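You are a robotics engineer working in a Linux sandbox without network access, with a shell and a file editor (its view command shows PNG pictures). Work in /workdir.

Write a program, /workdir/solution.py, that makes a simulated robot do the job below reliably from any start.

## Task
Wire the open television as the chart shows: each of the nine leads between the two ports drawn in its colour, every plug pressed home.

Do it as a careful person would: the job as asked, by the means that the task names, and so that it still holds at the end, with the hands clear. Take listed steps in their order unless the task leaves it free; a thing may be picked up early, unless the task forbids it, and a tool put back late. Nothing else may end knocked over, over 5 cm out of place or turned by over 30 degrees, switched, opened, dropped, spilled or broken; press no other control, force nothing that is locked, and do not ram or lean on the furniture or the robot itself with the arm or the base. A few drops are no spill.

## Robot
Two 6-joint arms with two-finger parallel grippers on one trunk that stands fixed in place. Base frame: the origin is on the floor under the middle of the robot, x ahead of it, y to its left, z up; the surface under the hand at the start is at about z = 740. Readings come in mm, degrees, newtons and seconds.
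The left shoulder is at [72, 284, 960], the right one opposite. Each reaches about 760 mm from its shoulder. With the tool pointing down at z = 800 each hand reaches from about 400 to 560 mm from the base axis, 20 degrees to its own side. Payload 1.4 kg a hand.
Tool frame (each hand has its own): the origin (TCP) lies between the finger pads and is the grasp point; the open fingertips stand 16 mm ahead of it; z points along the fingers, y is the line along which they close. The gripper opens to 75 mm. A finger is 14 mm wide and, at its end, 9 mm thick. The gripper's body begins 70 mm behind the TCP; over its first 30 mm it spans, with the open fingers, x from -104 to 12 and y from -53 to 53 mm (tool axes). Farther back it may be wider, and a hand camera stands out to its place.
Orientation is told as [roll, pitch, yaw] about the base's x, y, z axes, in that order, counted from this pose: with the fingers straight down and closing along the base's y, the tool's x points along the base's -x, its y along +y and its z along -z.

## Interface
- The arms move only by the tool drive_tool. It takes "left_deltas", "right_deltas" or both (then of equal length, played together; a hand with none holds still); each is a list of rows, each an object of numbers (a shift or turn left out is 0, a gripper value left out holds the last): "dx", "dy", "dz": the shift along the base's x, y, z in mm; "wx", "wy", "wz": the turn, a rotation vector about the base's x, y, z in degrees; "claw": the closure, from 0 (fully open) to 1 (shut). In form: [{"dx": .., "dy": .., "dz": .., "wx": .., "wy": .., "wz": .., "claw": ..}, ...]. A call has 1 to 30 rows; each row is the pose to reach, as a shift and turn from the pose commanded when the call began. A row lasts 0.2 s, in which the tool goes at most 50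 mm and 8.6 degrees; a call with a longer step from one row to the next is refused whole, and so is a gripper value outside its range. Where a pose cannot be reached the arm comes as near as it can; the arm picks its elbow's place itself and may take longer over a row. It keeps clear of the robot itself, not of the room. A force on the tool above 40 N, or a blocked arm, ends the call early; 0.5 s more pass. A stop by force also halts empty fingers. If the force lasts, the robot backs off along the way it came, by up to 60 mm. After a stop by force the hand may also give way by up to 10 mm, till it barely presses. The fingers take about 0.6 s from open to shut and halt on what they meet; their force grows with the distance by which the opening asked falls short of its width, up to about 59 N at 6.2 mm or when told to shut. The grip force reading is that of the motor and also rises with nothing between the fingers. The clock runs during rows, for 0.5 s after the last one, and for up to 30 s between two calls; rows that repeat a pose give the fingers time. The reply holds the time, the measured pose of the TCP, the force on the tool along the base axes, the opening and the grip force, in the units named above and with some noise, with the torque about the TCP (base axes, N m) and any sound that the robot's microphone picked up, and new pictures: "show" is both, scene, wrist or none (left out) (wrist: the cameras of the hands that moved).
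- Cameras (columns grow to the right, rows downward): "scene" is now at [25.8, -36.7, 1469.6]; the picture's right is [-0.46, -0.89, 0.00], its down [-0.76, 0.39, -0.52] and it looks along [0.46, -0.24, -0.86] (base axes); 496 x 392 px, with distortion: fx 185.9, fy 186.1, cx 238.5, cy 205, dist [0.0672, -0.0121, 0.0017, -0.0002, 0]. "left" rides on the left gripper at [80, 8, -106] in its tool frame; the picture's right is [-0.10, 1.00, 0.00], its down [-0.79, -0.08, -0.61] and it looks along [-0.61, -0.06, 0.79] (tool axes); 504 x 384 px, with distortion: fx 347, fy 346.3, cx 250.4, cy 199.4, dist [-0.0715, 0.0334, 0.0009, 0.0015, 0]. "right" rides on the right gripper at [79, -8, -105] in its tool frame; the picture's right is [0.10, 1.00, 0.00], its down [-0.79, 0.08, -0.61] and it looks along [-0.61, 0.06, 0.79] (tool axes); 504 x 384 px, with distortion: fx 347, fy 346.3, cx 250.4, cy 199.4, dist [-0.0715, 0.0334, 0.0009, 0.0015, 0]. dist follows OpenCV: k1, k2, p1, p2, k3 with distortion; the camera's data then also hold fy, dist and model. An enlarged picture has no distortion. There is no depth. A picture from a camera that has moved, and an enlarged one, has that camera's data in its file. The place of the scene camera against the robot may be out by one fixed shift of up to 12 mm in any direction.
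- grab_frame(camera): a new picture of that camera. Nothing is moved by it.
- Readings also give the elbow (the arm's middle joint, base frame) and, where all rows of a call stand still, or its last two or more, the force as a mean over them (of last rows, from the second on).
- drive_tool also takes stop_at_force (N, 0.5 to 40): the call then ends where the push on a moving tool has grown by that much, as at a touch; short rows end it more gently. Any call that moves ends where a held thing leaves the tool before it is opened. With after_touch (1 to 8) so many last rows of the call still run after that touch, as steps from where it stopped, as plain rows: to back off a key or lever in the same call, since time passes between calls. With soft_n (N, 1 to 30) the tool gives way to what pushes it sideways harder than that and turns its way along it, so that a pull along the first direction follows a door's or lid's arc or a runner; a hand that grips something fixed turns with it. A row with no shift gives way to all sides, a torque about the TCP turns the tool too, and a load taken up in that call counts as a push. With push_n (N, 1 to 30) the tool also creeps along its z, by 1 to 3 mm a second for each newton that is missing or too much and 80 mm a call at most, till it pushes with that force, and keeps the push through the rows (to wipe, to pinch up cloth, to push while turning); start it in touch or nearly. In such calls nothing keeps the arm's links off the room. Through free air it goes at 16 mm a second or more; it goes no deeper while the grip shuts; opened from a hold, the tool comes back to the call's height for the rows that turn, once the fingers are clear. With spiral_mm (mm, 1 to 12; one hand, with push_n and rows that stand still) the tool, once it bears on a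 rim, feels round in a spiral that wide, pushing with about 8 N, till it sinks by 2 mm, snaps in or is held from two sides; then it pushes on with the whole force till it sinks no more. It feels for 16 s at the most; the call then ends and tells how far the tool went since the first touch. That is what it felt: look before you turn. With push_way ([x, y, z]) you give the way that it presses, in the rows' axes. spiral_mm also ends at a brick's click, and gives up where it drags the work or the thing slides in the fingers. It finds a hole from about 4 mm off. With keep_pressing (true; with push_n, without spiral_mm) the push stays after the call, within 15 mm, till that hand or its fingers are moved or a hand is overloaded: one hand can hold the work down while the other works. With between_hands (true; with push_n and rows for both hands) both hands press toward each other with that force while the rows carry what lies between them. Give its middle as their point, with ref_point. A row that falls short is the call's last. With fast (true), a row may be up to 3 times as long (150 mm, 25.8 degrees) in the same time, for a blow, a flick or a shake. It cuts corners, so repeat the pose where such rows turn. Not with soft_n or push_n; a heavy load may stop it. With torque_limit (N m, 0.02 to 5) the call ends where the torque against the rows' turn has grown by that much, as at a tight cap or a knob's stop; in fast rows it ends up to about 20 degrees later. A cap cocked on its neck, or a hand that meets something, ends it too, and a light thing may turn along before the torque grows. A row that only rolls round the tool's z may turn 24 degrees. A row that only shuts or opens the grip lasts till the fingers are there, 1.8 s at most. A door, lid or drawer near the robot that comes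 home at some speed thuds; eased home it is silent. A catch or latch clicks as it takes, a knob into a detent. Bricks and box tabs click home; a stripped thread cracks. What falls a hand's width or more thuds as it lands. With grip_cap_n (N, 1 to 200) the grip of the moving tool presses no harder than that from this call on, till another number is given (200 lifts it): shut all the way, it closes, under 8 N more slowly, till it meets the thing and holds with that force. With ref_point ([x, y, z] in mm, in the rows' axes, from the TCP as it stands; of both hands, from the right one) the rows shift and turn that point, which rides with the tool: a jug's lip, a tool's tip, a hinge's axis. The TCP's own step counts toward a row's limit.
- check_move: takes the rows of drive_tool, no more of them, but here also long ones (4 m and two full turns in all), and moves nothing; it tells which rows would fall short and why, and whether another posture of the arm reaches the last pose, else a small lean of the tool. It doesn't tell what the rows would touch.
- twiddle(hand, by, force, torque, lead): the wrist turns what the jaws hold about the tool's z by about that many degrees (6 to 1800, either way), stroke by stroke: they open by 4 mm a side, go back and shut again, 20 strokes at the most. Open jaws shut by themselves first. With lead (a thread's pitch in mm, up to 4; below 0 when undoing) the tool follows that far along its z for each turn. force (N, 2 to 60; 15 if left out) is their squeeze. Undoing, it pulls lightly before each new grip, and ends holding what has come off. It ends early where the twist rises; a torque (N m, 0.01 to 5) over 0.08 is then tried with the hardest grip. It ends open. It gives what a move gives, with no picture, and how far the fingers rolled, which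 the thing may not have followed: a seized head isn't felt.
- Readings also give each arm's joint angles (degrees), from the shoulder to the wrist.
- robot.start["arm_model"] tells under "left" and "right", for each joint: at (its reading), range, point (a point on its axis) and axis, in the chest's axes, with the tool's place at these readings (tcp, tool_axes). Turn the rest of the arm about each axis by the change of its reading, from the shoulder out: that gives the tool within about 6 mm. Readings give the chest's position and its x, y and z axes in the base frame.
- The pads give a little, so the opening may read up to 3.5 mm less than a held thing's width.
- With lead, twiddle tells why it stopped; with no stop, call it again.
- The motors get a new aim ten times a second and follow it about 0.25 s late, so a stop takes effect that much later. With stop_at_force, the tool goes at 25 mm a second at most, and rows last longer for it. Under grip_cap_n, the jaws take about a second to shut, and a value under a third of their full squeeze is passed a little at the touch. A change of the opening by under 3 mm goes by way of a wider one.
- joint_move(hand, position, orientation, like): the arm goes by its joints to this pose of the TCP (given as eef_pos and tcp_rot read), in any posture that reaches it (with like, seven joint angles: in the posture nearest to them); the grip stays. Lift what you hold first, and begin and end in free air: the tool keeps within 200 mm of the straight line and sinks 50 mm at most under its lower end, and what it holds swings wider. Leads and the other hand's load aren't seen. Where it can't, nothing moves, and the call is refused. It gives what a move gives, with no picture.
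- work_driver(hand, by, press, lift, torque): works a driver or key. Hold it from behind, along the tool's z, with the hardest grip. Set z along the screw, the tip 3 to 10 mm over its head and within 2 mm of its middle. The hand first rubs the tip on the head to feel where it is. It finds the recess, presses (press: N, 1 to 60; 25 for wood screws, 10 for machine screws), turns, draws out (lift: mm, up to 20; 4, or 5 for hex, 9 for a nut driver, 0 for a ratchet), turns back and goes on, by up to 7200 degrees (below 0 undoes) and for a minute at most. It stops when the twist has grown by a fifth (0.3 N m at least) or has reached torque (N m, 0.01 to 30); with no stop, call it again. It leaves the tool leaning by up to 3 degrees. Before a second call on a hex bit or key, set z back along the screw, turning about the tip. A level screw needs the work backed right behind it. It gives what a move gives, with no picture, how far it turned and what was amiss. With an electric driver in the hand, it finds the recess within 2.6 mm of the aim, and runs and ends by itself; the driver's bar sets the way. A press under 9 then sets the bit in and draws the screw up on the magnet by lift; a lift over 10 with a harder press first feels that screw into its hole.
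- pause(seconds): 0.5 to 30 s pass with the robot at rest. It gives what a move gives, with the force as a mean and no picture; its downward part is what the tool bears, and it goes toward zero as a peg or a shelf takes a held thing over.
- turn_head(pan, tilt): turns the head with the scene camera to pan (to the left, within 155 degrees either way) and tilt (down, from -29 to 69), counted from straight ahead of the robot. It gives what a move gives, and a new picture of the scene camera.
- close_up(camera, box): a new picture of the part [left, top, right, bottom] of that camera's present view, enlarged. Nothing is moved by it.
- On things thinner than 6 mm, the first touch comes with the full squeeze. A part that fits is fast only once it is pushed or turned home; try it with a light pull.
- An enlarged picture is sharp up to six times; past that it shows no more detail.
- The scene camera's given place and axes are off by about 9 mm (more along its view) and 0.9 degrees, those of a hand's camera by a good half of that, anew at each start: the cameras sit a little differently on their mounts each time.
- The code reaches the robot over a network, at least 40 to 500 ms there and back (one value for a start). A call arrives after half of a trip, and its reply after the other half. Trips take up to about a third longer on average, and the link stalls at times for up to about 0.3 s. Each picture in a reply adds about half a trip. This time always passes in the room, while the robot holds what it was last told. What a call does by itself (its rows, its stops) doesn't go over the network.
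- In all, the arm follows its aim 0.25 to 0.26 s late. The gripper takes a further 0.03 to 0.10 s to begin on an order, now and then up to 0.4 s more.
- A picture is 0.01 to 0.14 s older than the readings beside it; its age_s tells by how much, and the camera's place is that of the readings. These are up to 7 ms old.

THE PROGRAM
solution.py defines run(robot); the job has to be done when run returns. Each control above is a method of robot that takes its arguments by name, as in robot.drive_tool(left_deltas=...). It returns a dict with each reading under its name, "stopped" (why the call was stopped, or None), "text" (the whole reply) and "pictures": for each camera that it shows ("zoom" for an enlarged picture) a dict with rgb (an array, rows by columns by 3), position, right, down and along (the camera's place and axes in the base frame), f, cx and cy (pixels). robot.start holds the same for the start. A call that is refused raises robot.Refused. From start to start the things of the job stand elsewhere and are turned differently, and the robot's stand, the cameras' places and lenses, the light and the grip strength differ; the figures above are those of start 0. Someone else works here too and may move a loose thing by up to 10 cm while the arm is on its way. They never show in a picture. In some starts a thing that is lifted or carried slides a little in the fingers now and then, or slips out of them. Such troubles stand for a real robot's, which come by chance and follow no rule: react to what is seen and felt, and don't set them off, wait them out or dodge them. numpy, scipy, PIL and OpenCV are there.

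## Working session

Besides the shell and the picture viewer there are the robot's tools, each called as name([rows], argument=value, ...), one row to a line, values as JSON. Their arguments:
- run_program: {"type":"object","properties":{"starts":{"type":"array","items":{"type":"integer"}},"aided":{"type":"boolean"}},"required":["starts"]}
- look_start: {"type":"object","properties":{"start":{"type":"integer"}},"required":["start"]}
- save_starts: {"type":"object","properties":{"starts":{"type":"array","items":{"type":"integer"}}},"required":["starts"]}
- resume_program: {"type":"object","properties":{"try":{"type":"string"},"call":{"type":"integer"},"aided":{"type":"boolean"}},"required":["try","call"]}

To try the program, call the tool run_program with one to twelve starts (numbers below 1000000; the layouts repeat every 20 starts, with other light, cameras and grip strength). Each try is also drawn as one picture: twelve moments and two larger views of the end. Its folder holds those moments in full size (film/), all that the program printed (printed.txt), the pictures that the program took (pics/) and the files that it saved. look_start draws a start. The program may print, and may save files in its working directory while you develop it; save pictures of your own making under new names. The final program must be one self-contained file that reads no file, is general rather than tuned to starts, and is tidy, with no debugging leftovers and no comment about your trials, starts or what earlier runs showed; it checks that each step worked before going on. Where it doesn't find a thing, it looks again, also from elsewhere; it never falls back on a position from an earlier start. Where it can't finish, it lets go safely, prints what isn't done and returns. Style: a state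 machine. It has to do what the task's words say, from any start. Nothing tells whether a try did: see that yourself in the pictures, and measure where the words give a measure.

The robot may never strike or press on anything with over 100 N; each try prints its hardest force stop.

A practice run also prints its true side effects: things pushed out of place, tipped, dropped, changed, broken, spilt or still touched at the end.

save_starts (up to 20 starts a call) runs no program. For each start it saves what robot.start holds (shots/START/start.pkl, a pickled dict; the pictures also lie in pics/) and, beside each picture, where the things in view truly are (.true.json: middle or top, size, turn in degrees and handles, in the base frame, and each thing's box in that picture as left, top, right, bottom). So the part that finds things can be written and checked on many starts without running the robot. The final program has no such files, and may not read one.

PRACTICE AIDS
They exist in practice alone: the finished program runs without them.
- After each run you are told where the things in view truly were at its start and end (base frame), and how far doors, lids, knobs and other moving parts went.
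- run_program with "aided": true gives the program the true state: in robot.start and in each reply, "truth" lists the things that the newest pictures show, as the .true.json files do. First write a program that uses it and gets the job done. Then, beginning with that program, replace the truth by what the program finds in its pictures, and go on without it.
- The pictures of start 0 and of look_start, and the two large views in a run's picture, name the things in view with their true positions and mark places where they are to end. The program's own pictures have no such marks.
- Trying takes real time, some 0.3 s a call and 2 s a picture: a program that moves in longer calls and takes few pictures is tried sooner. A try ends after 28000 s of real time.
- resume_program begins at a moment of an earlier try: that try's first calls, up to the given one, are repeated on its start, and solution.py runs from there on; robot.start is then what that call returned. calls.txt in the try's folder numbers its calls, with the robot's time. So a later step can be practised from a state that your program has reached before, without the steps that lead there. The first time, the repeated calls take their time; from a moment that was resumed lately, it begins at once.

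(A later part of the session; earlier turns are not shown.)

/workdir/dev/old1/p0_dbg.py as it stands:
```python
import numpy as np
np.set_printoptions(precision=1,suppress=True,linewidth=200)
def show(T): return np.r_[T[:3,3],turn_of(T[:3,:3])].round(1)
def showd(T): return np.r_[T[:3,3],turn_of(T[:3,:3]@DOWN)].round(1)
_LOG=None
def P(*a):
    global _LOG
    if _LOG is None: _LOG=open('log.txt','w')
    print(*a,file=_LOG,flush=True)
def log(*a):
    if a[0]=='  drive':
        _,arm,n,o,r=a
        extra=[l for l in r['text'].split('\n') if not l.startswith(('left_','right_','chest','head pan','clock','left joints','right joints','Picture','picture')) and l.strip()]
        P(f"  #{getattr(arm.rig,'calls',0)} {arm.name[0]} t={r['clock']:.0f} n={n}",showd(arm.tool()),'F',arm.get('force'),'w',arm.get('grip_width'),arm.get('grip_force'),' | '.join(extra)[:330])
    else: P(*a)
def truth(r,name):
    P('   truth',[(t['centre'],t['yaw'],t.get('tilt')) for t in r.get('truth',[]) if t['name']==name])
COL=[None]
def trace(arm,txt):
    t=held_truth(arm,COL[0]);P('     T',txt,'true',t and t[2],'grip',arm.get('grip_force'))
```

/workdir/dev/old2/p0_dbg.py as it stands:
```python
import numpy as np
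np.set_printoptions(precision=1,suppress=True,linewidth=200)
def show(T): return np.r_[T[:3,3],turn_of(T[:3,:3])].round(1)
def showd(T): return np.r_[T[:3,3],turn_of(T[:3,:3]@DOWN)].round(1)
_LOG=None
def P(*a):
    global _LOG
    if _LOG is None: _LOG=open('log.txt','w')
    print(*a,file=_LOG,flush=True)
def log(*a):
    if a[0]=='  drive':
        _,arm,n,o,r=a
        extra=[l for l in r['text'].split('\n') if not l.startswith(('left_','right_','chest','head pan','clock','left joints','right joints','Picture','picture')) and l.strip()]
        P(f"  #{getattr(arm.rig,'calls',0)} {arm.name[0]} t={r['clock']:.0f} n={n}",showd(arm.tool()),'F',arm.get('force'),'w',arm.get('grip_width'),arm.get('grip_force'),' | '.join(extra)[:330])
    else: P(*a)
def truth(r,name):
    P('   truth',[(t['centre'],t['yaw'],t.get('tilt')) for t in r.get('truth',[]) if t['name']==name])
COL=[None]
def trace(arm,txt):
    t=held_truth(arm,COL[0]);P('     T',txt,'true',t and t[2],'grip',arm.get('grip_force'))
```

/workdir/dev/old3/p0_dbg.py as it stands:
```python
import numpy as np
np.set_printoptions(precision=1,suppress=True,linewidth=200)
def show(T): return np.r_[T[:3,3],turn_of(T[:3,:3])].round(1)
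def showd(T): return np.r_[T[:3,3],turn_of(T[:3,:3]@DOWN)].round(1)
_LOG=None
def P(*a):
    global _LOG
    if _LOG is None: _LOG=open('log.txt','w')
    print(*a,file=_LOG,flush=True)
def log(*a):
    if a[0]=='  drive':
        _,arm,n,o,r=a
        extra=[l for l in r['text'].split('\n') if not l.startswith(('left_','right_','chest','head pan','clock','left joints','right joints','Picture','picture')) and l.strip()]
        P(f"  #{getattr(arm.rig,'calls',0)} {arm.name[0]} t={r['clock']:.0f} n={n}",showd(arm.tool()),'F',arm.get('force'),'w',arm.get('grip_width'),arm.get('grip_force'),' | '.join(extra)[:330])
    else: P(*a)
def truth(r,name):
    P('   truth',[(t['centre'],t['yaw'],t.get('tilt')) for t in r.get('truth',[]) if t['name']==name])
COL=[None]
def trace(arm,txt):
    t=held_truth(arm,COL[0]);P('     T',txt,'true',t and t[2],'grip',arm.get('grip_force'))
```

```bash
cd /workdir/dev; cat p0_dbg.py p1*.py p2*.py
```

```text
import numpy as np,pickle
np.set_printoptions(precision=1,suppress=True,linewidth=200)
def show(T): return np.r_[T[:3,3],turn_of(T[:3,:3])].round(1)
def showd(T): return np.r_[T[:3,3],turn_of(T[:3,:3]@DOWN)].round(1)
_LOG=None;_N=[0];_TRUTH=[[]]
def P(*a):
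    global _LOG
    if _LOG is None: _LOG=open('log.txt','w')
    print(*[round(float(v),2) if isinstance(v,(float,np.floating)) else v for v in a],file=_LOG,flush=True)
def log(*a):
    if a[0]=='  drive':
        _,arm,n,o,r=a
        extra=[l for l in r['text'].split('\n') if not l.startswith(('left_','right_','chest','head pan','clock','left joints','right joints','Picture','picture','force stops so far')) and l.strip()]
        P(f"  #{_N[0]} {arm.name[0]} t={r['clock']:.0f} n={n}",showd(arm.tool()),'F',arm.get('force'),'w',arm.get('grip_width'),' | '.join(extra)[:330])
    else: P(*a)
def trs(col): return [(np.round(t['centre'],1).tolist(),t['yaw'],t.get('tilt')) for t in _TRUTH[0] if t['name']==col+' plug']
def near_truth(arm,col):
    ts=trs(col);p=arm.read()[:3,3]
    return min(ts,key=lambda t:norm(t[0]-p)) if ts else None
def dbg_truth(rig,lead,tag): P('  truth',tag,trs(lead.colour))
def dbg_keep(arm,pic,tag,lead,T,share,guess=None,socket=None):
    t=near_truth(arm,lead.colour);tool=arm.tool()
    import cv2
    pickle.dump(dict(n=_N[0],tag=tag,col=lead.colour,w=lead.width,P=T,share=share,guess=guess,socket=socket,T=pic.T,tool=tool,mount=arm.mount,held=arm.held,base=arm.rig.base,truth=t,opening=float(arm.get('grip_width')),f=pic.f,c=pic.c,mask=cv2.imencode('.png',pic.mask)[1],jpg=cv2.imencode('.jpg',pic.rgb,[cv2.IMWRITE_JPEG_QUALITY,96,cv2.IMWRITE_JPEG_SAMPLING_FACTOR,cv2.IMWRITE_JPEG_SAMPLING_FACTOR_444])[1]),open(f'k{_N[0]:04d}{tag}.pkl','wb'))
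    if tag=='held': W=tool@T;P('  held',_N[0],'a',angle_of(T),'grip',apply(T,GRIP_POINT),'moved',show(inv(guess)@T)[:3],'sh',share,'tilt',np.degrees(np.arccos(-W[2,2])),'true',t and t[2])
    elif tag=='slot': P('  slot',_N[0],T[:3,3],'sh',share)
    else: P('  '+tag,_N[0],T[:3,3],'tilt',np.degrees(np.arccos(-T[2,2])),'hd',heading(T[:3,2]),'moved',None if guess is None else show(inv(guess)@T),'sh',share,'true',t and t[2])
def dbg_look(arm,tag,lead,socket):
    pic=arm.look(np.vstack([mouth(socket)+lattice([-9,9],[-13,13],[0]),round_plug(arm.plug(),3)]));dbg_keep(arm,pic,tag,lead,arm.plug(),0,None,socket)
def dbg_over(rig): rig.look(lattice([-40,250],[-250,340],[0]))
ONLY=None
def dbg_choose(job):
    global _SEED
    _SEED=int(job.rig.robot.start['pictures']['scene']['rgb'].astype(int).sum())
    if ONLY:
        for l in job.leads: l.setbacks=0 if l.colour in ONLY(_SEED) else 99
    P('base',show(inv(job.rig.base)),'mounts',job.left.mount_share,job.right.mount_share,[l.colour for l in job.leads if not l.setbacks])
def dbg_seated(arm,lead):
    if arm.name=='left' and lead.seated and norm(arm.tool()[:3,3]-mouth(lead.seated[-1]))<70:
        socket=lead.seated[-1];G=seated_plug(socket);pic=arm.look(round_plug(G,8))
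        dbg_keep(arm,pic,'seated',lead,G,0,None,socket)
def dbg_stands(job,pic):
    P('stands',_N[0],dict(job.rig.sounds),' '.join(f"{l.colour[:3]}{s}{'*' if s in l.seated else ''}={stands_in(pic,l,s):.2f}" for l in job.leads for s in l.sockets))
    pickle.dump(dict(T=pic.T,f=pic.f,c=pic.c,n=_N[0],seated={l.colour:list(l.seated) for l in job.leads}),open(f's{_N[0]:04d}.pkl','wb'))
_NOTE=[None]
def dbg_note(x=None):
    if x is not None: _NOTE[0]=np.array(x)
    return _NOTE[0]
def dbg_skip(lead): return lead.setbacks>=99
def dbg_tray(job): P('  tray truth',[(t['name'][:3],t['centre']) for t in _TRUTH[0] if t['name'].endswith('lead')][:3])
import copy
import re
from collections import Counter
from functools import lru_cache

import cv2
import numpy as np
from scipy.optimize import linear_sum_assignment
from scipy.sparse import coo_matrix
from scipy.sparse.csgraph import dijkstra
from scipy.spatial.distance import cdist
from scipy.spatial.transform import Rotation

# ---------------------------------------------------------------- geometry
# Poses are 4 x 4 matrices; lengths are in mm and angles in degrees.

UP = np.array([0.0, 0.0, 1.0])


def pose(p=(0, 0, 0), R=None):
    T = np.eye(4)
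    T[:3, 3] = p
    if R is not None:
        T[:3, :3] = R
    return T


def turn(vector):
    """The rotation matrix of a rotation vector."""
    return Rotation.from_rotvec(np.radians(vector)).as_matrix()


def turn_of(R):
    return np.degrees(Rotation.from_matrix(R).as_rotvec())


def rx(a):
    c, s = np.cos(np.radians(a)), np.sin(np.radians(a))
    return np.array([[1, 0, 0], [0, c, -s], [0, s, c]])


def ry(a):
    c, s = np.cos(np.radians(a)), np.sin(np.radians(a))
    return np.array([[c, 0, s], [0, 1, 0], [-s, 0, c]])


def rz(a):
    c, s = np.cos(np.radians(a)), np.sin(np.radians(a))
    return np.array([[c, -s, 0], [s, c, 0], [0, 0, 1]])


def inv(T):
    return pose(-T[:3, :3].T @ T[:3, 3], T[:3, :3].T)


def apply(T, points):
    return np.asarray(points, float) @ T[:3, :3].T + T[:3, 3]


def norm(v):
    return np.linalg.norm(v, axis=-1)


def unit(v):
    v = np.asarray(v, float)
    return v / np.maximum(norm(v), 1e-9)[..., None]


def heading(v):
    return np.degrees(np.arctan2(v[1], v[0]))


def wrap(a):
    return (a + 180) % 360 - 180


def lattice(*axes):
    """All combinations of the given values, one to a row."""
    return np.stack(np.meshgrid(*axes, indexing="ij"), -1).reshape(-1, len(axes)).astype(float)


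def span(reach, step):
    return np.arange(-round(reach / step), round(reach / step) + 1) * step


def nudge(x, about):
    """The motion that shifts by x[:3] and turns by x[3:] about a point."""
    R = turn(x[3:])
    return pose(about - R @ about + x[:3], R)


def lifted(T, height):
    return pose(height * UP) @ T


def backed(T, distance):
    return T @ pose(-distance * UP)


def blend(a, b, k):
    """The pose that lies the share k of the way from a to b."""
    return pose((1 - k) * a[:3, 3] + k * b[:3, 3], turn(k * turn_of(b[:3, :3] @ a[:3, :3].T)) @ a[:3, :3])


class Picture:
    """A picture with its camera, whose pose is T."""

    def __init__(self, data):
        self.rgb = np.asarray(data["rgb"])
        self.size = np.array(self.rgb.shape[1::-1])
        axes = np.column_stack([data["right"], data["down"], data["along"]])
        self.T = pose(data["position"], Rotation.from_matrix(axes).as_matrix())
        self.f = np.array([data["f"], data.get("fy", data["f"])], float)
        self.c = np.array([data["cx"], data["cy"]], float)
        self.dist = np.array(data.get("dist", np.zeros(5)), float)
        self.log = np.log(cv2.GaussianBlur(self.rgb.astype(np.float32), (0, 0), 0.7) + 12)
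        self.mask = np.zeros(self.rgb.shape[:2], np.uint8)

    @property
    def eye(self):
        return self.T[:3, 3]

    def project(self, points):
        q = (np.asarray(points, float) - self.eye) @ self.T[:3, :3]
        depth = np.maximum(q[..., 2], 1e-3)
        x, y = np.clip(q[..., 0] / depth, -2, 2), np.clip(q[..., 1] / depth, -2, 2)
        if self.dist.any():
            k1, k2, p1, p2, k3 = self.dist
            r = x * x + y * y
            g = 1 + r * (k1 + r * (k2 + r * k3))
            x, y = x * g + 2 * p1 * x * y + p2 * (r + 2 * x * x), y * g + p1 * (r + 2 * y * y) + 2 * p2 * x * y
        return np.stack([x, y], -1) * self.f + self.c

    def rays(self, pixels):
        xy = (np.asarray(pixels, float).reshape(-1, 2) - self.c) / self.f
        if self.dist.any():
            xy = cv2.undistortPointsIter(xy[:, None], np.eye(3), self.dist, None, None, (3, 30, 1e-8))[:, 0]
        return unit(np.c_[xy, np.ones(len(xy))] @ self.T[:3, :3].T)

    def on_plane(self, pixels, frame, z):
        """Where the pixels' rays meet the level z of a frame, in that frame."""
        eye, rays = apply(inv(frame), self.eye), self.rays(pixels) @ frame[:3, :3]
        return eye + rays * ((z - eye[2]) / np.minimum(rays[:, 2:], -1e-3))

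    def inside(self, uv, margin=0):
        return ((uv >= margin) & (uv <= self.size - 1 - margin)).all(-1)

    def hide(self, points, margin=0):
        """Marks what lies behind the convex body of these points as not to be used."""
        hull = cv2.convexHull(np.round(self.project(points)).astype(np.int32))
        cv2.fillConvexPoly(self.mask, hull, 1)
        if margin:
            cv2.polylines(self.mask, [hull], True, 1, 2 * margin)

    def shows(self, uv, margin=0):
        return self.inside(uv, margin) & (sample(self.mask, uv) == 0)


def sample(image, uv):
    """The image's values at pixels of any array shape."""
    flat = np.asarray(uv, np.float32).reshape(-1, 2)
    count, width = len(flat), 1024
    flat = np.concatenate([flat, np.zeros((-count % width or width, 2), np.float32)]).reshape(-1, width, 2)
    out = cv2.remap(image, flat, None, cv2.INTER_LINEAR, borderMode=cv2.BORDER_REPLICATE)
    return out.reshape(-1, *image.shape[2:])[:count].reshape(uv.shape[:-1] + image.shape[2:])


class Edges:
    """Points on a model's edges: place, tangent, outward direction and the step in log colour from outside to inside."""

    def __init__(self):
        self.rows = []

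    def line(self, a, b, out, step, gap, trim=0.0):
        a, b = np.array(a, float), np.array(b, float)
        length = norm(b - a) - 2 * trim
        count = max(int(round(length / gap)), 1)
        for k in range(count):
            along = trim + length * (k + 0.5) / count
            self.rows.append(np.r_[a + unit(b - a) * along, unit(b - a), out, step])

    def rectangle(self, x0, x1, y0, y1, z, step, gap, trim):
        self.line((x0, y0, z), (x0, y1, z), (-1, 0, 0), step, gap, trim)
        self.line((x1, y0, z), (x1, y1, z), (1, 0, 0), step, gap, trim)
        self.line((x0, y0, z), (x1, y0, z), (0, -1, 0), step, gap, trim)
        self.line((x0, y1, z), (x1, y1, z), (0, 1, 0), step, gap, trim)

    def done(self):
        return np.array(self.rows)


def edge_pixels(pic, T, edges):
    """The pixels of a model's edge points and their outward normals in the picture."""
    P = apply(T, edges[:, :3])
    uv = pic.project(P)
    along = unit(pic.project(P + 0.2 * edges[:, 3:6] @ T[:3, :3].T) - uv)
    normal = along[:, ::-1] * [1, -1]
    outward = pic.project(P + 0.2 * edges[:, 6:9] @ T[:3, :3].T) - uv
    return uv, normal * np.where((normal * outward).sum(1) < 0, -1, 1)[:, None]


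def contrast(change, step):
    """How strongly a change of log colour goes the expected way; with a step of zero, any way counts."""
    return np.where(step.any(-1), (change * step).sum(-1), 0.5 * norm(change))


def seek_edges(pic, uv, normal, step, reach):
    """Looks along each normal for the expected colour step. Gives the offset in pixels and the step's strength."""
    offsets = np.arange(-reach - 2, reach + 3.0)
    side = normal[:, None, ::-1] * [1, -1]
    line = uv[:, None] + offsets[None, :, None] * normal[:, None]
    colours = sum(sample(pic.log, line + k * side) for k in (-1, 0, 1)) / 3
    slope = contrast(colours[:, :-2] - colours[:, 2:], step[:, None])
    near = 1 - 0.5 * (offsets[2:-2] / (reach + 1)) ** 2
    peak = (slope[:, 1:-1] >= slope[:, :-2]) & (slope[:, 1:-1] >= slope[:, 2:])
    best = (np.where(peak, np.sqrt(np.maximum(slope[:, 1:-1], 0)), 0) * near).argmax(1)
    rows = np.arange(len(uv))
    a, b, c = slope[rows, best], slope[rows, best + 1], slope[rows, best + 2]
    fine = np.clip(0.5 * (a - c) / np.minimum(a - 2 * b + c, -1e-6), -0.5, 0.5)
    return offsets[best + 2] + fine, np.where(peak[rows, best], b, 0)


def score_shifts(pic, T, edges, shifts, gap, cap=0.3, toll=0.0):
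    """How many of a model's edge points fit the picture at each shift of its pose T, less a toll for each that shows.

    The colours are probed a gap of pixels to both sides, and their contrast counts up to the cap.
    """
    normal = edge_pixels(pic, T, edges)[1]
    uv = pic.project(apply(T, edges[:, :3]) + shifts[:, None])
    change = sample(pic.log, uv - gap * normal) - sample(pic.log, uv + gap * normal)
    return ((np.clip(contrast(change, edges[:, 9:12]) / cap, -1, 1) - toll) * pic.shows(uv)).sum(1)


def leeway(shifts, turns, ray=None, depth=0.0, spin=0.0):
    """How far a pose may be from its guess, as a covariance.

    If a ray is given, it may shift along it only by the depth, and turn about it by the spin more.
    """
    spread = np.diag(np.r_[shifts, turns] ** 2.0)
    if ray is not None:
        along = np.outer(ray, ray)
        spread[:3, :3] = (np.eye(3) - along) @ spread[:3, :3] @ (np.eye(3) - along) + depth ** 2 * along
        spread[3:, 3:] += spin ** 2 * along
    return spread + 1e-6 * np.eye(6)


def fit_edges(pics, edges, T, spread, reaches, about, prior=None, floor=0.06):
    """Moves a model's pose T till its edges lie on those of the pictures. Gives the pose and the share that fits.

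    spread: the leeway from the prior, in the model's axes and with turns about a point.
    """
    about, prior = np.array(about, float), T if prior is None else prior
    pull, share = np.linalg.inv(spread), 0.0
    for reach in reaches:
        rows = []
        for pic in pics:
            uv, normal = edge_pixels(pic, T, edges)
            use = pic.shows(uv, 3)
            if use.any():
                uv, normal, part = uv[use], normal[use], edges[use]
                moved = [pic.project(apply(T @ nudge(d, about), part[:, :3])) for d in 0.05 * np.eye(6)]
                slopes = [((m - uv) * normal).sum(1) / 0.05 for m in moved]
                rows += list(np.column_stack([*seek_edges(pic, uv, normal, part[:, 9:12], reach), *slopes]))
        if len(rows) < 6:
            return T, 0.0
        miss, strength, J = np.split(np.array(rows), [1, 2], axis=1)
        miss, weight = miss[:, 0], np.clip(strength[:, 0] / floor - 1, 0, 1)
        away = inv(prior) @ T
        away = np.r_[apply(away, about) - about, turn_of(away[:3, :3])]
        x, noise = np.zeros(6), max(reach / 2.5, 1.0)
        for scale in (2.0, 1.4, 1.0, 0.7, 0.5, 0.5):
            w = weight / (1 + ((miss - J @ x) / (scale * noise)) ** 2) ** 2 / noise ** 2
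            x = np.linalg.solve(J.T @ (J * w[:, None]) + pull, J.T @ (w * miss) - pull @ away)
        T = T @ nudge(x, about)
        share = float((weight * (abs(miss - J @ x) < 1.5 * noise)).mean())
    return T, share


# ---------------------------------------------------------------- the television
# The set's frame: x away from its speakers' edge, y along that edge, z = 0 at the ports' tops.

BOARD_Z = -11.5
GREEN, AMBER, BLUE = (-0.45, 0.75, -0.3), (0.55, 0.15, -0.7), (-0.55, -0.15, 0.7)
BLACK, WHITE = (-0.33, -0.33, -0.33), (0.33, 0.33, 0.33)
BOARDS = [  # x from, x to, y from, y to, z, colour against the chassis
    (54.2, 184.2, -54, 116, BOARD_Z, GREEN),
    (54, 184.5, 155.8, 306, BOARD_Z, AMBER),
    (201, 229.5, 222.6, 279, BOARD_Z, WHITE),
    (200.5, 230.5, 56, 186, BOARD_Z, GREEN),
    (201.5, 230.3, -69, -19, BOARD_Z, BLUE),
    (92, 176.4, -94, -70, BOARD_Z, AMBER),
    (-17, 9, 62, 114, BOARD_Z, GREEN),
    (-19.2, 19.2, -88.2, 16, -13.5, BLACK),
    (-19.2, 19.2, 153.8, 258, -13.5, BLACK),
    (-16.3, 16.3, 268.5, 324.5, -13.5, BLACK),
]
SOCKETS = np.array([  # x, y and the width of the plug that fits
    (0, 0, 11), (-4, 80, 11), (0, 170, 11), (0, 286, 14), (70, 6, 11), (70, 52, 11),
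    (70, 98, 11), (70, 284, 14), (104, -36, 14), (124, 98, 18), (124, 174, 18), (152, -82, 14),
    (168, -6, 14), (168, 58, 18), (166, 284, 11), (215, -50, 14), (215, 128, 18), (215, 244, 11),
], float)
SLOT_DEPTH, SLOT_PLAY = 5.6, 2.4  # a slot's size along x; how much narrower than its plug's body it is


def board_edges():
    edges = Edges()
    for *outline, colour in BOARDS:
        edges.rectangle(*outline, colour, gap=7, trim=3)
    return edges.done()


def slot_edges(sockets, gap=2.5):
    edges = Edges()
    for x, y, width in sockets:
        a, b = SLOT_DEPTH / 2 + 0.25, (width - SLOT_PLAY) / 2 + 0.25
        edges.rectangle(x - a, x + a, y - b, y + b, 0, BLACK, gap, trim=0.8)
    return edges.done()


SET_MIDDLE = np.array([105, 116, BOARD_Z])
SET_CORNERS = lattice([-35, 245], [-108, 340], [-49, 0])
BOARD_EDGES = board_edges()
SET_EDGES = np.vstack([BOARD_EDGES, slot_edges(SOCKETS)])


def search_set(pic, T, reach, yaws, cell=2.0):
    """Slides and turns the set in its own plane to where the boards' colours fit best. Gives the score and the pose."""
    low, high = np.array([-25.0, -100.0]), np.array([237.0, 330.0])
    shape = tuple(((high - low) / cell).astype(int))
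    model = np.zeros((*shape, 3), np.float32)
    for x0, x1, y0, y1, _, colour in BOARDS:
        (i0, j0), (i1, j1) = np.round((np.array([[x0, y0], [x1, y1]]) - low) / cell).astype(int)
        model[i0:i1, j0:j1] = colour

    def detail(image):
        return cv2.GaussianBlur(image, (0, 0), 1) - cv2.GaussianBlur(image, (0, 0), 5)

    model, pad = detail(model), int(reach / cell)
    i, j = np.meshgrid(np.arange(-pad, shape[0] + pad), np.arange(-pad, shape[1] + pad), indexing="ij")
    grid = np.dstack([low[0] + (i + 0.5) * cell, low[1] + (j + 0.5) * cell, np.full(i.shape, BOARD_Z)])
    best = -np.inf, T
    for yaw in yaws:
        turned = T @ nudge(np.array([0, 0, 0, 0, 0, yaw], float), SET_MIDDLE)
        uv = pic.project(apply(turned, grid))
        seen = pic.shows(uv).astype(np.uint8)
        flat = np.clip(detail(sample(pic.log, uv)), -0.2, 0.2) * cv2.erode(seen, np.ones((5, 5), np.uint8))[..., None]
        score = cv2.matchTemplate(flat, model, cv2.TM_CCORR)
        a, b = np.unravel_index(score.argmax(), score.shape)
        if score[a, b] > best[0]:
            best = score[a, b], turned @ pose([(a - pad) * cell, (b - pad) * cell, 0])
    return best


def locate_set(pic, T, reach, spread):
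    """The set's pose from one picture and a guess T, with the share of its edges that fit."""
    start = search_set(pic, T, reach, span(6, 3))[1] if reach else T
    about = pic.on_plane(pic.c * [1, 0.7], start, 0)[0]
    rough = fit_edges([pic], BOARD_EDGES, start, spread, (12, 8, 5), about)[0]
    return fit_edges([pic], SET_EDGES, rough, spread, (4, 3, 2), about, prior=start)


def find_set(pic):
    """The set's pose in the base frame from a wide picture of the table, with the share of its edges that fit."""
    tries = [search_set(pic, pose([300, 200 * k, 789], rz(45 * k)), 300, span(20, 5), 5.0) for k in (-1, 0, 1)]
    return locate_set(pic, max(tries, key=lambda found: found[0])[1], 0, leeway((20, 20, 4), (1, 1, 5)))


def find_chart(pic):
    """Where the chart's drawing would hang if it were as large as the set, from a wide picture in the set's frame."""
    pic.hide(SET_CORNERS)
    tries = []
    for distance, yaw in lattice(850 * 1.07 ** np.arange(6), [-12, 0, 12]):
        middle = pic.eye + distance * unit(np.array([450, -50, 80]) - pic.eye)
        tries.append(search_set(pic, pose(middle, rz(yaw) @ ry(-60)) @ pose(-SET_MIDDLE), 400, [0], 5.0))
    return max(tries, key=lambda found: found[0])[1]


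def read_chart(pic, T):
    """The two sockets of each colour from an enlarged picture of the chart near the pose T, or None."""
    edges = BOARD_EDGES.copy()
    edges[:, 2] = BOARD_Z
    T, share = fit_edges([pic], edges, T, leeway((30, 30, 80), (12, 12, 8)), (14, 10, 7, 5, 3, 3), SET_MIDDLE)
    spots = np.c_[SOCKETS[:, :2], np.full(len(SOCKETS), BOARD_Z)]
    uv = pic.project(apply(T, spots[:, None] + lattice(span(2, 1), span(3, 1), [0])))
    grey = sample(pic.log, pic.project(apply(T, lattice([36], np.arange(-80, 320, 10), [BOARD_Z]))))
    seen = np.median(sample(pic.log, uv), 1) - chroma(np.median(grey, 0))
    names = list(COLOURS) * 2
    cost = np.array([unlikeness(seen, name) for name in names])
    order = linear_sum_assignment(cost)[1]
    pairs = {name: (order[k], order[k + len(COLOURS)]) for k, name in enumerate(COLOURS)}
    log("chart", share, cost[np.arange(len(names)), order].max())
    if share > 0.6 and pic.inside(uv).all() and all(SOCKETS[a, 2] == SOCKETS[b, 2] for a, b in pairs.values()):
        return pairs
    return None


CHASSIS = (-27, 237, -100, 332, -18)  # x from, x to, y from, y to, top
TRAY_Z = -44.0
PARTS = np.array([  # what stands up from the boards
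    (100, 136, 16, 48, 1), (163, 177, 197, 238, 3), (100, 136, 212, 243, 3), (109, 131, 273, 295, -3),
    (64, 76, 173, 212, 3), (65, 77, 231, 253, -2), (135, 161, -50, -30, -4),
] + [(x - 6.5, x + 6.5, y - w / 2 - 1, y + w / 2 + 1, 0) for x, y, w in SOCKETS])
FLOORS = np.array([CHASSIS] + [board[:5] for board in BOARDS])


def top_of(boxes, points, margin=0.0):
    """The height of the highest box under each point."""
    x, y = np.asarray(points)[..., 0, None], np.asarray(points)[..., 1, None]
    over = (x > boxes[:, 0] - margin) & (x < boxes[:, 1] + margin) & (y > boxes[:, 2] - margin) & (y < boxes[:, 3] + margin)
    return np.where(over, boxes[:, 4], TRAY_Z).max(-1)


def mouth(socket):
    return SOCKETS[socket] * [1, 1, 0]
```

```bash
cd /workdir/dev; cat p3*.py p4*.py
```

```text
# ---------------------------------------------------------------- leads and their plugs
# A plug's frame: the origin at the tip of its tongue, z the way it goes in, y along its width.

TONGUE, PLUG_LENGTH, PLUG_THICKNESS, CABLE = 7.5, 24.2, 9.0, 202.0
BODY = np.array([0, 0, -16.0])  # the middle of a plug's body
COLOURS = {
    "yellow": (230, 200, 33), "blue": (52, 91, 197), "brown": (118, 68, 46),
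    "green": (50, 155, 66), "white": (232, 230, 222), "pink": (229, 113, 159),
    "purple": (127, 61, 177), "red": (204, 49, 42), "orange": (233, 116, 33),
}
CELL = 1.5  # the size of a cell in the maps on which leads are sought


class Lead:
    """A lead and its two sockets, the nearer one first."""

    def __init__(self, colour, sockets):
        self.colour, self.width = colour, SOCKETS[sockets[0], 2]
        self.sockets = sorted(sockets, key=lambda socket: SOCKETS[socket, :2] @ [1, -0.01])
        self.seated, self.setbacks = [], 0


def chroma(log):
    return log - np.mean(log, axis=-1, keepdims=True)


def hue_of(colour):
    """The direction in log colour in which a lead stands out."""
    return np.array(WHITE) if colour == "white" else unit(chroma(np.log(np.array(COLOURS[colour]) + 12.0)))


def unlikeness(log, colour):
    """How far log colours are from a lead's colour, in light, shade or glare."""
    gain, glare = lattice(0.8 ** np.arange(-1, 6), [0, 25, 55]).T
    shades = np.log(np.minimum(gain[:, None] * np.add.outer(glare, COLOURS[colour]), 255) + 12)
    tolls = 0.08 * abs(np.log(gain / 0.8)) + glare * (1.5 - gain) / 500
    return (cdist(shades, log.reshape(-1, 3)) + tolls[:, None]).min(0).reshape(log.shape[:-1])


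class Map:
    """A picture's colours at a grid of points."""

    def __init__(self, pic, grid):
        uv = pic.project(grid)
        self.grid, self.log, self.seen = grid, sample(pic.log, uv), pic.shows(uv)
        self.unlike = {colour: unlikeness(self.log, colour) for colour in COLOURS}

    def ground(self, size):
        return cv2.medianBlur(np.uint8(np.clip(40 * self.log + 0.5, 0, 255)), size).astype(np.float32) / 40

    def like(self, colour):
        """How much each point looks like a lead of this colour, from 0 to 1."""
        if colour == "white":
            brighter = (self.log - self.ground(41)).mean(-1)
            like = np.clip(brighter / 0.16 - 0.3, 0, 1) * np.clip(2 - norm(chroma(self.log)) / 0.15, 0, 1)
        else:
            own, rival = self.unlike[colour], np.min([self.unlike[other] for other in COLOURS if other != colour], 0)
            like = np.clip(0.5 + (rival - own) / 0.25, 0, 1) * np.clip((0.75 - own) / 0.3, 0, 1)
        return np.float32(like * self.seen)

    def like_cable(self, colour):
        """The same, with what is so thin that its colour blends with the ground's."""
        ground = self.ground(9)
        change, full = chroma(self.log - ground), chroma(np.log(0.8 * np.array(COLOURS[colour]) + 12) - ground)
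        thin = np.clip(norm(change) / norm(full) / 0.35, 0, 1) * np.clip(((unit(change) * unit(full)).sum(-1) - 0.9) / 0.05, 0, 1)
        return np.float32(np.maximum(self.like(colour), thin * self.seen * (colour != "white")))


def level_grid(frame, xs, ys):
    return apply(frame, lattice(xs, ys, [0])).reshape(len(xs), len(ys), 3)


def plug_pose(tip, yaw, tilt):
    """A plug's pose. At a tilt of 0 it points down, at -90 along the heading yaw."""
    return pose(tip, rz(yaw) @ ry(tilt) @ DOWN)


def spot_plugs(like, line, grid, width, count):
    """The likeliest plugs on maps of likeness to plug and cable, whose cells lie at the grid's points: score and pose."""
    u, v = np.meshgrid(span(39, CELL), span(39, CELL), indexing="ij")

    def mean_over(part, image=like):
        return cv2.filter2D(image, -1, np.float32(part / part.sum()), borderType=cv2.BORDER_CONSTANT)

    yaws, scores = np.arange(0, 360, 10), []
    for yaw in yaws:
        along, across, _ = np.tensordot(rz(-yaw), [u, v, 0 * u], 1)
        body = mean_over((abs(along) < 8) & (abs(across) < width / 2))
        cable = mean_over((along < -13) & (along > -36) & (abs(across) < 2), line)
        beside = (along < 10) & (along > -36) & (abs(abs(across) - np.where(along > -12, width / 2 + 7, 8)) < 2.5)
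        around = mean_over(beside | (abs(along - 22) < 3) & (abs(across) < width / 2 + 3))
        scores.append(np.minimum(body, 0.45 + cable) + 0.3 * np.minimum(cable, body) - 1.5 * around)
    best, turned, found = np.max(scores, 0), np.argmax(scores, 0), []
    for _ in range(count):
        at = np.unravel_index(best.argmax(), best.shape)
        found.append((best[at], plug_pose(grid[at], yaws[turned[at]], -90) @ pose(-BODY)))
        best[norm(grid - grid[at]) < 25] = -1
    return found


def cheapest_ways(cost, ends):
    """The cells on the cheapest way over a map from each of these cells to each earlier one."""
    index = np.arange(cost.size).reshape(cost.shape)
    links = [(index[1:], index[:-1], 1), (index[:, 1:], index[:, :-1], 1),
             (index[1:, 1:], index[:-1, :-1], 1.41), (index[1:, :-1], index[:-1, 1:], 1.41)]
    a, b, length = np.hstack([[one.ravel(), other.ravel(), np.full(one.size, step)] for one, other, step in links])
    a, b = a.astype(int), b.astype(int)
    graph = coo_matrix((length * (cost.flat[a] + cost.flat[b]), (a, b)), (cost.size, cost.size)).tocsr()
    before = dijkstra(graph, False, ends, return_predecessors=True)[1]
    for i in range(len(ends)):
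        for j in range(i):
            way = [ends[j]]
            while way[-1] != ends[i]:
                way.append(before[i, way[-1]])
            yield i, j, np.array(way)


def map_bench(pic, low, high):
    """The map on which lying leads are sought between two corners."""
    xs, ys = np.arange(low[0], high[0], CELL), np.arange(low[1], high[1], CELL)
    return Map(pic, level_grid(pose((TRAY_Z + PLUG_THICKNESS / 2) * UP), xs, ys))


def find_lead(pic, bench, lead):
    """Seeks a lying lead on a map. Gives a score and, for both ends, a score and the plug's pose.

    Where a straight lead has one end hidden, that end gets a score of 0.
    """
    line, points = bench.like_cable(lead.colour), bench.grid.reshape(-1, 3)
    spots, options = spot_plugs(bench.like(lead.colour), line, bench.grid, lead.width, 6), []
    for score, plug in spots:
        ways = turned(plug, BODY, rolls=span(14, 1))
        cells = np.array([apply(T, lattice([0], span(3, 1.5), np.arange(-160, -30, 5)))[:, :2] for T in ways])
        filled = sample(line, ((cells - points[0, :2]) / CELL)[..., ::-1]).reshape(len(ways), 5, -1).max(1).mean(1)
        plug = ways[int(round(np.flatnonzero(filled > filled.max() - 0.02).mean()))]
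        other = backed(plug, CABLE + 2 * PLUG_LENGTH) @ pose(R=rx(180))
        options.append((score + 2 * filled.max() - 1.5, [(score, plug), (0.0, other)]))
    ends = [norm(points - apply(plug, [0, 0, -PLUG_LENGTH])).argmin() for _, plug in spots]
    for i, j, way in cheapest_ways(1.25 - line, ends):
        length = norm(np.diff(points[np.r_[way[::8], way[-1]]], axis=0)).sum()
        slack = length - norm(points[way[0]] - points[way[-1]])
        score = min(spots[i][0], spots[j][0]) + line.flat[way].mean() - abs(length - CABLE) / 60 - min(slack / 100, 0.5)
        options.append((score, [spots[i], spots[j]]))
    score, ends = max(options, key=lambda option: option[0])
    return score, [(own, come_to_rest(pic, plug)) for own, plug in ends]


def come_to_rest(pic, plug):
    """The pose of a lying plug, moved along the camera's ray onto the set if that is where the ray comes down."""
    tip = pic.on_plane(pic.project(plug[:3, 3]), np.eye(4), BOARD_Z + PLUG_THICKNESS / 2)[0]
    return pose(tip, plug[:3, :3]) if top_of(FLOORS, tip) > TRAY_Z else plug


def seated_plug(socket):
    return plug_pose(mouth(socket) - TONGUE * UP, 0, 0)


def stands_in(pic, lead, socket):
    """How much the place of a seated plug's upper half has the lead's colour, from 0 to 1."""
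    like = Map(pic, level_grid(pose(mouth(socket) + 13 * UP), span(40, 1), span(40, 1))).like(lead.colour)
    return float(cv2.blur(like, (int(lead.width) - 2, 9))[38:43, 38:43].max())


def slab(x, y, z, bevel=0.0):
    """The corners of a level rectangle about the z axis, with its corners cut off."""
    return np.vstack([lattice([-x, x], [bevel - y, y - bevel], [z]), lattice([bevel - x, x - bevel], [-y, y], [z])])


@lru_cache
def plug_parts(width):
    """The corners of a plug's body, collar and tongue."""
    x, y = PLUG_THICKNESS / 2, width / 2
    body = np.vstack([slab(x - 0.8, y - 0.8, -7.5), slab(x, y, -8.3, 0.8), slab(x, y, -23.4, 0.8), slab(x - 0.8, y - 0.8, -24.2)])
    collar = np.vstack([slab(x + 0.35, y + 0.35, -21.2, 0.3), slab(x + 0.35, y + 0.35, -23.0, 0.3)])
    tongue = np.vstack([slab(2.32, y - 1.28, -7.5), slab(2.32, y - 1.28, -1.35), slab(1.47, y - 2.13, 0)])
    return body, collar, tongue


def within(ring, uv):
    """Which pixels lie inside a convex ring of pixels."""
    side, to = np.roll(ring, -1, 0) - ring, uv[:, None] - ring
    cross = side[:, 0] * to[..., 1] - side[:, 1] * to[..., 0]
    return (cross > 0).all(1) | (cross < 0).all(1)


def plug_edges(pic, T, lead, gap=1.0):
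    """The outline of a plug and the edge of its rear face, as the picture's camera sees them at the pose T."""
    eye = apply(inv(T), pic.eye)
    rings = [part[cv2.convexHull(np.float32(pic.project(apply(T, part))), returnPoints=False)[:, 0]] for part in plug_parts(lead.width)]
    outlines = [pic.project(apply(T, ring)) for ring in rings]
    from_behind = eye[2] < -TONGUE
    covers = ([1] if from_behind else [1, 2], [0], [0] if from_behind else [])
    hue, rows = hue_of(lead.colour), []
    for k, ring in enumerate(rings):
        sides = np.roll(ring, -1, 0) - ring
        outs = unit(np.cross(sides, ring - eye))
        outs *= np.sign((outs * (ring - ring.mean(0))).sum(1))[:, None]
        counts = (norm(sides) / gap - 0.2).astype(int)
        on = np.repeat(np.arange(len(ring)), counts)
        along = (np.arange(len(on)) - (np.cumsum(counts) - counts)[on] + 0.5) / counts[on]
        points = ring[on] + along[:, None] * sides[on]
        inside = np.array([within(outline, pic.project(apply(T, points))) for outline in outlines])
        steps = np.outer(np.ones(len(on)) if k < 2 else -1.0 * inside[0], hue)
        if lead.colour == "white":
            steps[inside[2] | (k == 2)] = 0
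        at_cable = (points[:, 2] < -20) & (abs(points[:, 1]) < 2.5)
        rows += list(np.hstack([points, unit(sides)[on], outs[on], steps])[~inside[covers[k]].any(0) & ~at_cable])
    if eye[2] < -PLUG_LENGTH - 20 and abs(eye[0]) > 20:
        for y in np.arange(1.2 - lead.width / 2, lead.width / 2 - 1, gap):
            rows.append([np.sign(eye[0]) * 4.1, y, -23.8, 0, 1, 0, 0, 0, -1, 0, 0, 0])
    return np.array(rows)


def coloured(pic, T, lead):
    """How much of a plug's body at the pose T has the lead's hue in the picture."""
    uv = pic.project(apply(T, lattice([0], span(lead.width / 2 - 1.5, 1), np.arange(-22, -9))))
    tint = chroma(sample(pic.log, uv[pic.shows(uv)]))
    fits = norm(tint) < 0.2 if lead.colour == "white" else tint @ hue_of(lead.colour) > np.maximum(0.75 * norm(tint), 0.1)
    return fits.sum() / max(len(fits), 1)


def turned(plug, about, rolls=(0,), tilts=(0,), twists=(0,)):
    """The plug's pose, turned about one of its points and its x, y and z axes in each of these ways."""
    return [plug @ nudge(np.r_[0, 0, 0, spin], about) for spin in lattice(rolls, tilts, twists)]


def fit_plug(pics, lead, guesses, shifts, spread, steps=(0, 0, 0)):
    """Tries each pose at each shift in pictures from one place, and refines the best. Gives the pose and its fit (0 to 1).

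    steps: by how much the best are also tried turned to both sides about each axis.
    """
    scale = pics[0].f[0] / norm(guesses[0][:3, 3] - pics[0].eye)

    def best_of(poses, shifts, gap, count):
        ranked = []
        for T in poses:
            edges = plug_edges(pics[0], T, lead, gap)
            score = np.mean([score_shifts(pic, T, edges, shifts, max(0.5 * gap * scale, 1.2), 0.2, 0.3) for pic in pics], 0)
            T = pose(shifts[score.argmax()]) @ T
            ranked.append((score.max() * min(coloured(pics[0], T, lead) + 0.3, 1), T))
        return sorted(ranked, key=lambda item: -item[0])[:count]

    fits, near = [], lattice(span(1.5, 0.5), span(1.5, 0.5), [0]) @ pics[0].T[:3, :3].T
    for _, start in best_of(guesses, shifts, 1.5, 4):
        if any(steps):
            start = best_of(turned(start, BODY, *[sorted({-step, 0, step}) for step in steps]), near, 1.0, 1)[0][1]
        T = start
        for reach in (1.2, 0.7, 0.35):
            edges = plug_edges(pics[0], T, lead)
            T, share = fit_edges(pics, edges, T, spread, [max(round(reach * scale), 2)] * 2, BODY, start, 0.04)
        fits.append((best_of([T], np.zeros((1, 3)), 0.5, 1)[0][0], T, share * min(coloured(pics[0], T, lead) / 0.6, 1)))
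    return max(fits, key=lambda fit: fit[0])[1:]


# ---------------------------------------------------------------- the hand and the arm's reach

DOWN = np.diag([-1.0, 1.0, -1.0])  # the tool's axes with the fingers straight down
SIDES = {"left": 1, "right": -1}
OPENING = 75.0
FINGERTIP = 16.0
FINGER = np.array([  # the corners of a finger as it shows, in the tool frame, y counted from its inner face
    (6.75, 0, 13.2), (6.75, 2.25, 13.2), (7.2, 6.7, -13.7), (7.9, 21.4, -50.6), (-7.3, 0, 13.2), (-44.3, 0, -38.1),
    (-7.3, 2.25, 13.2), (6.4, 23, -60), (6.4, 0, -60), (-60, 0, -60), (-60, 10, -60), (7.2, 0, -13.7),
])
PALM = lattice([-104, 14], [-62, 62], [-100, -60])
HAND_BALLS = np.array([(0, 0, 8, 8), (81, 8, -117, 24), (-3, 48, -42, 20), (-3, -48, -42, 20), (-71, 0, -54, 62)], float)
PLATE_MIDDLE, PLATE_HALF = np.array([50, 0, 830]), np.array([110, 432, 20])
JOINT_LOW = np.array([-148, -88, 13.8, -88, 2, -118.0])
JOINT_HIGH = np.array([173, 118, 175, 88, 178, 118.0])


def finger(side, opening):
    return (FINGER + [0, opening / 2, 0]) * [1, side, 1]


def finger_edges(opening):
    edges = Edges()
    for side in (-1, 1):
        tip, outer, knee, shoulder, back, rear = finger(side, opening)[:6]
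        edges.line(outer, knee, (0, side, 0), BLACK, 3, 1.5)
        edges.line(knee, knee + 0.75 * (shoulder - knee), (0, side, 0), BLACK, 4, 3)
        edges.line(tip, outer, (1, 0, 1), BLACK, 0.55)
        edges.line(back, back + 0.6 * (rear - back), (0, -side, 0), BLACK, 5, 2)
    return edges.done()


def find_mount(pic, tool, opening):
    """The hand camera's pose in the tool frame, from where the open fingers show in its picture."""
    edges = finger_edges(opening)
    shifts = lattice(span(16, 1), span(10, 1), span(17, 1))
    best = shifts[score_shifts(pic, tool, edges, shifts @ tool[:3, :3].T, 1.5).argmax()]
    T, share = fit_edges([pic], edges, tool @ pose(best), leeway((4, 4, 4), (0.4, 0.4, 0.4)), (3, 2, 2), edges[:, :3].mean(0))
    return inv(T) @ pic.T, share


def joints_for(hand, T):
    """The six joint angles that give the tool this pose in the base frame, or None."""
    s, R = SIDES[hand], T[:3, :3]
    wrist = T[:3, 3] - 166.3 * R[:, 2] - 44 * R[:, 0] - [60, 300 * s, 960]
    yaw = heading(wrist)
    z = rz(-yaw) @ R[:, 2]
    pitch, lean = np.degrees(np.arctan2(-z[0], -z[2])), np.degrees(np.arcsin(np.clip(z[1], -1, 1)))
    roll = heading((rx(-lean) @ ry(-pitch) @ rz(-yaw) @ R @ DOWN)[:, 0])
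    joint = rz(-yaw) @ wrist + ry(pitch) @ [0, 0, 74] - [20, 0, 0]
    upper, fore = 264, np.hypot(245, 60)
    cosine = (joint @ joint - upper ** 2 - fore ** 2) / (2 * upper * fore)
    if abs(cosine) > 1:
        return None
    bend = np.arccos(cosine)
    shoulder = np.degrees(np.arctan2(joint[0], joint[2]) - np.arctan2(fore * np.sin(bend), upper + fore * cosine))
    elbow = np.degrees(bend + np.arctan2(60, 245))
    return np.array([-s * yaw, shoulder, elbow, pitch - shoulder - elbow + 180, 90 + s * lean, s * roll])


def joint_margin(hand, T):
    """How many degrees the joint nearest to its end has left at this pose."""
    q = joints_for(hand, T)
    return -90.0 if q is None else float(np.minimum(q - JOINT_LOW, JOINT_HIGH - q).min())


def pose_at(hand, q):
    """The tool's pose in the base frame at these joint angles."""
    s = SIDES[hand]
    yaw, pitch = rz(-s * q[0]), ry(q[1] + q[2] + q[3] - 180)
    R = yaw @ pitch @ rx(s * (q[4] - 90)) @ rz(s * q[5]) @ DOWN
    wrist = [20, 0, 0] + ry(q[1]) @ ([0, 0, 264] + ry(q[2]) @ [-60, 0, 245]) - pitch @ [0, 0, 74]
    return pose(yaw @ wrist + [60, 300 * s, 960] + 166.3 * R[:, 2] + 44 * R[:, 0], R)


def clearance(hand, T):
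    """How far the hand keeps from the robot's own base plate and from the foot of its arm."""
    centres = apply(T, HAND_BALLS[:, :3] * [1, SIDES[hand], 1])
    plate = norm(np.maximum(abs(centres - PLATE_MIDDLE) - PLATE_HALF, 0))
    foot = np.hypot(np.maximum(norm(abs(centres[:, :2] - [60, 0]) - [0, 300]) - 58, 0), np.maximum(centres[:, 2] - 1000, 0))
    return float((np.minimum(plate, foot) - HAND_BALLS[:, 3]).min())


def limbs(hand, T):
    """Balls (place and radius) that cover the hand and the arm at this pose in the base frame, all but the fingertips."""
    s, q = SIDES[hand], joints_for(hand, T)
    balls = [np.c_[apply(T, HAND_BALLS[1:, :3] * [1, s, 1]), HAND_BALLS[1:, 3]]]
    if q is not None:
        frame = pose([60, 300 * s, 960], rz(-s * q[0]))
        elbow = [20, 0, 0] + ry(q[1]) @ [0, 0, 264]
        joint = elbow + ry(q[1] + q[2]) @ [-60, 0, 245]
        chain = [*apply(frame, [[20, 0, 0], elbow, joint]), apply(T, [-44, 0, -166]), apply(T, [-44, 0, -100])]
        balls += [np.c_[np.linspace(a, b, int(norm(b - a) / 45) + 2), np.full(int(norm(b - a) / 45) + 2, 48)] for a, b in zip(chain, chain[1:])]
    return np.vstack(balls)


def apart(left, right):
    """How far the two arms keep from each other at these poses in the base frame."""
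    a, b = limbs("left", left), limbs("right", right)
    return float((norm(a[:, None, :3] - b[:, :3]) - a[:, None, 3] - b[:, 3]).min())
```

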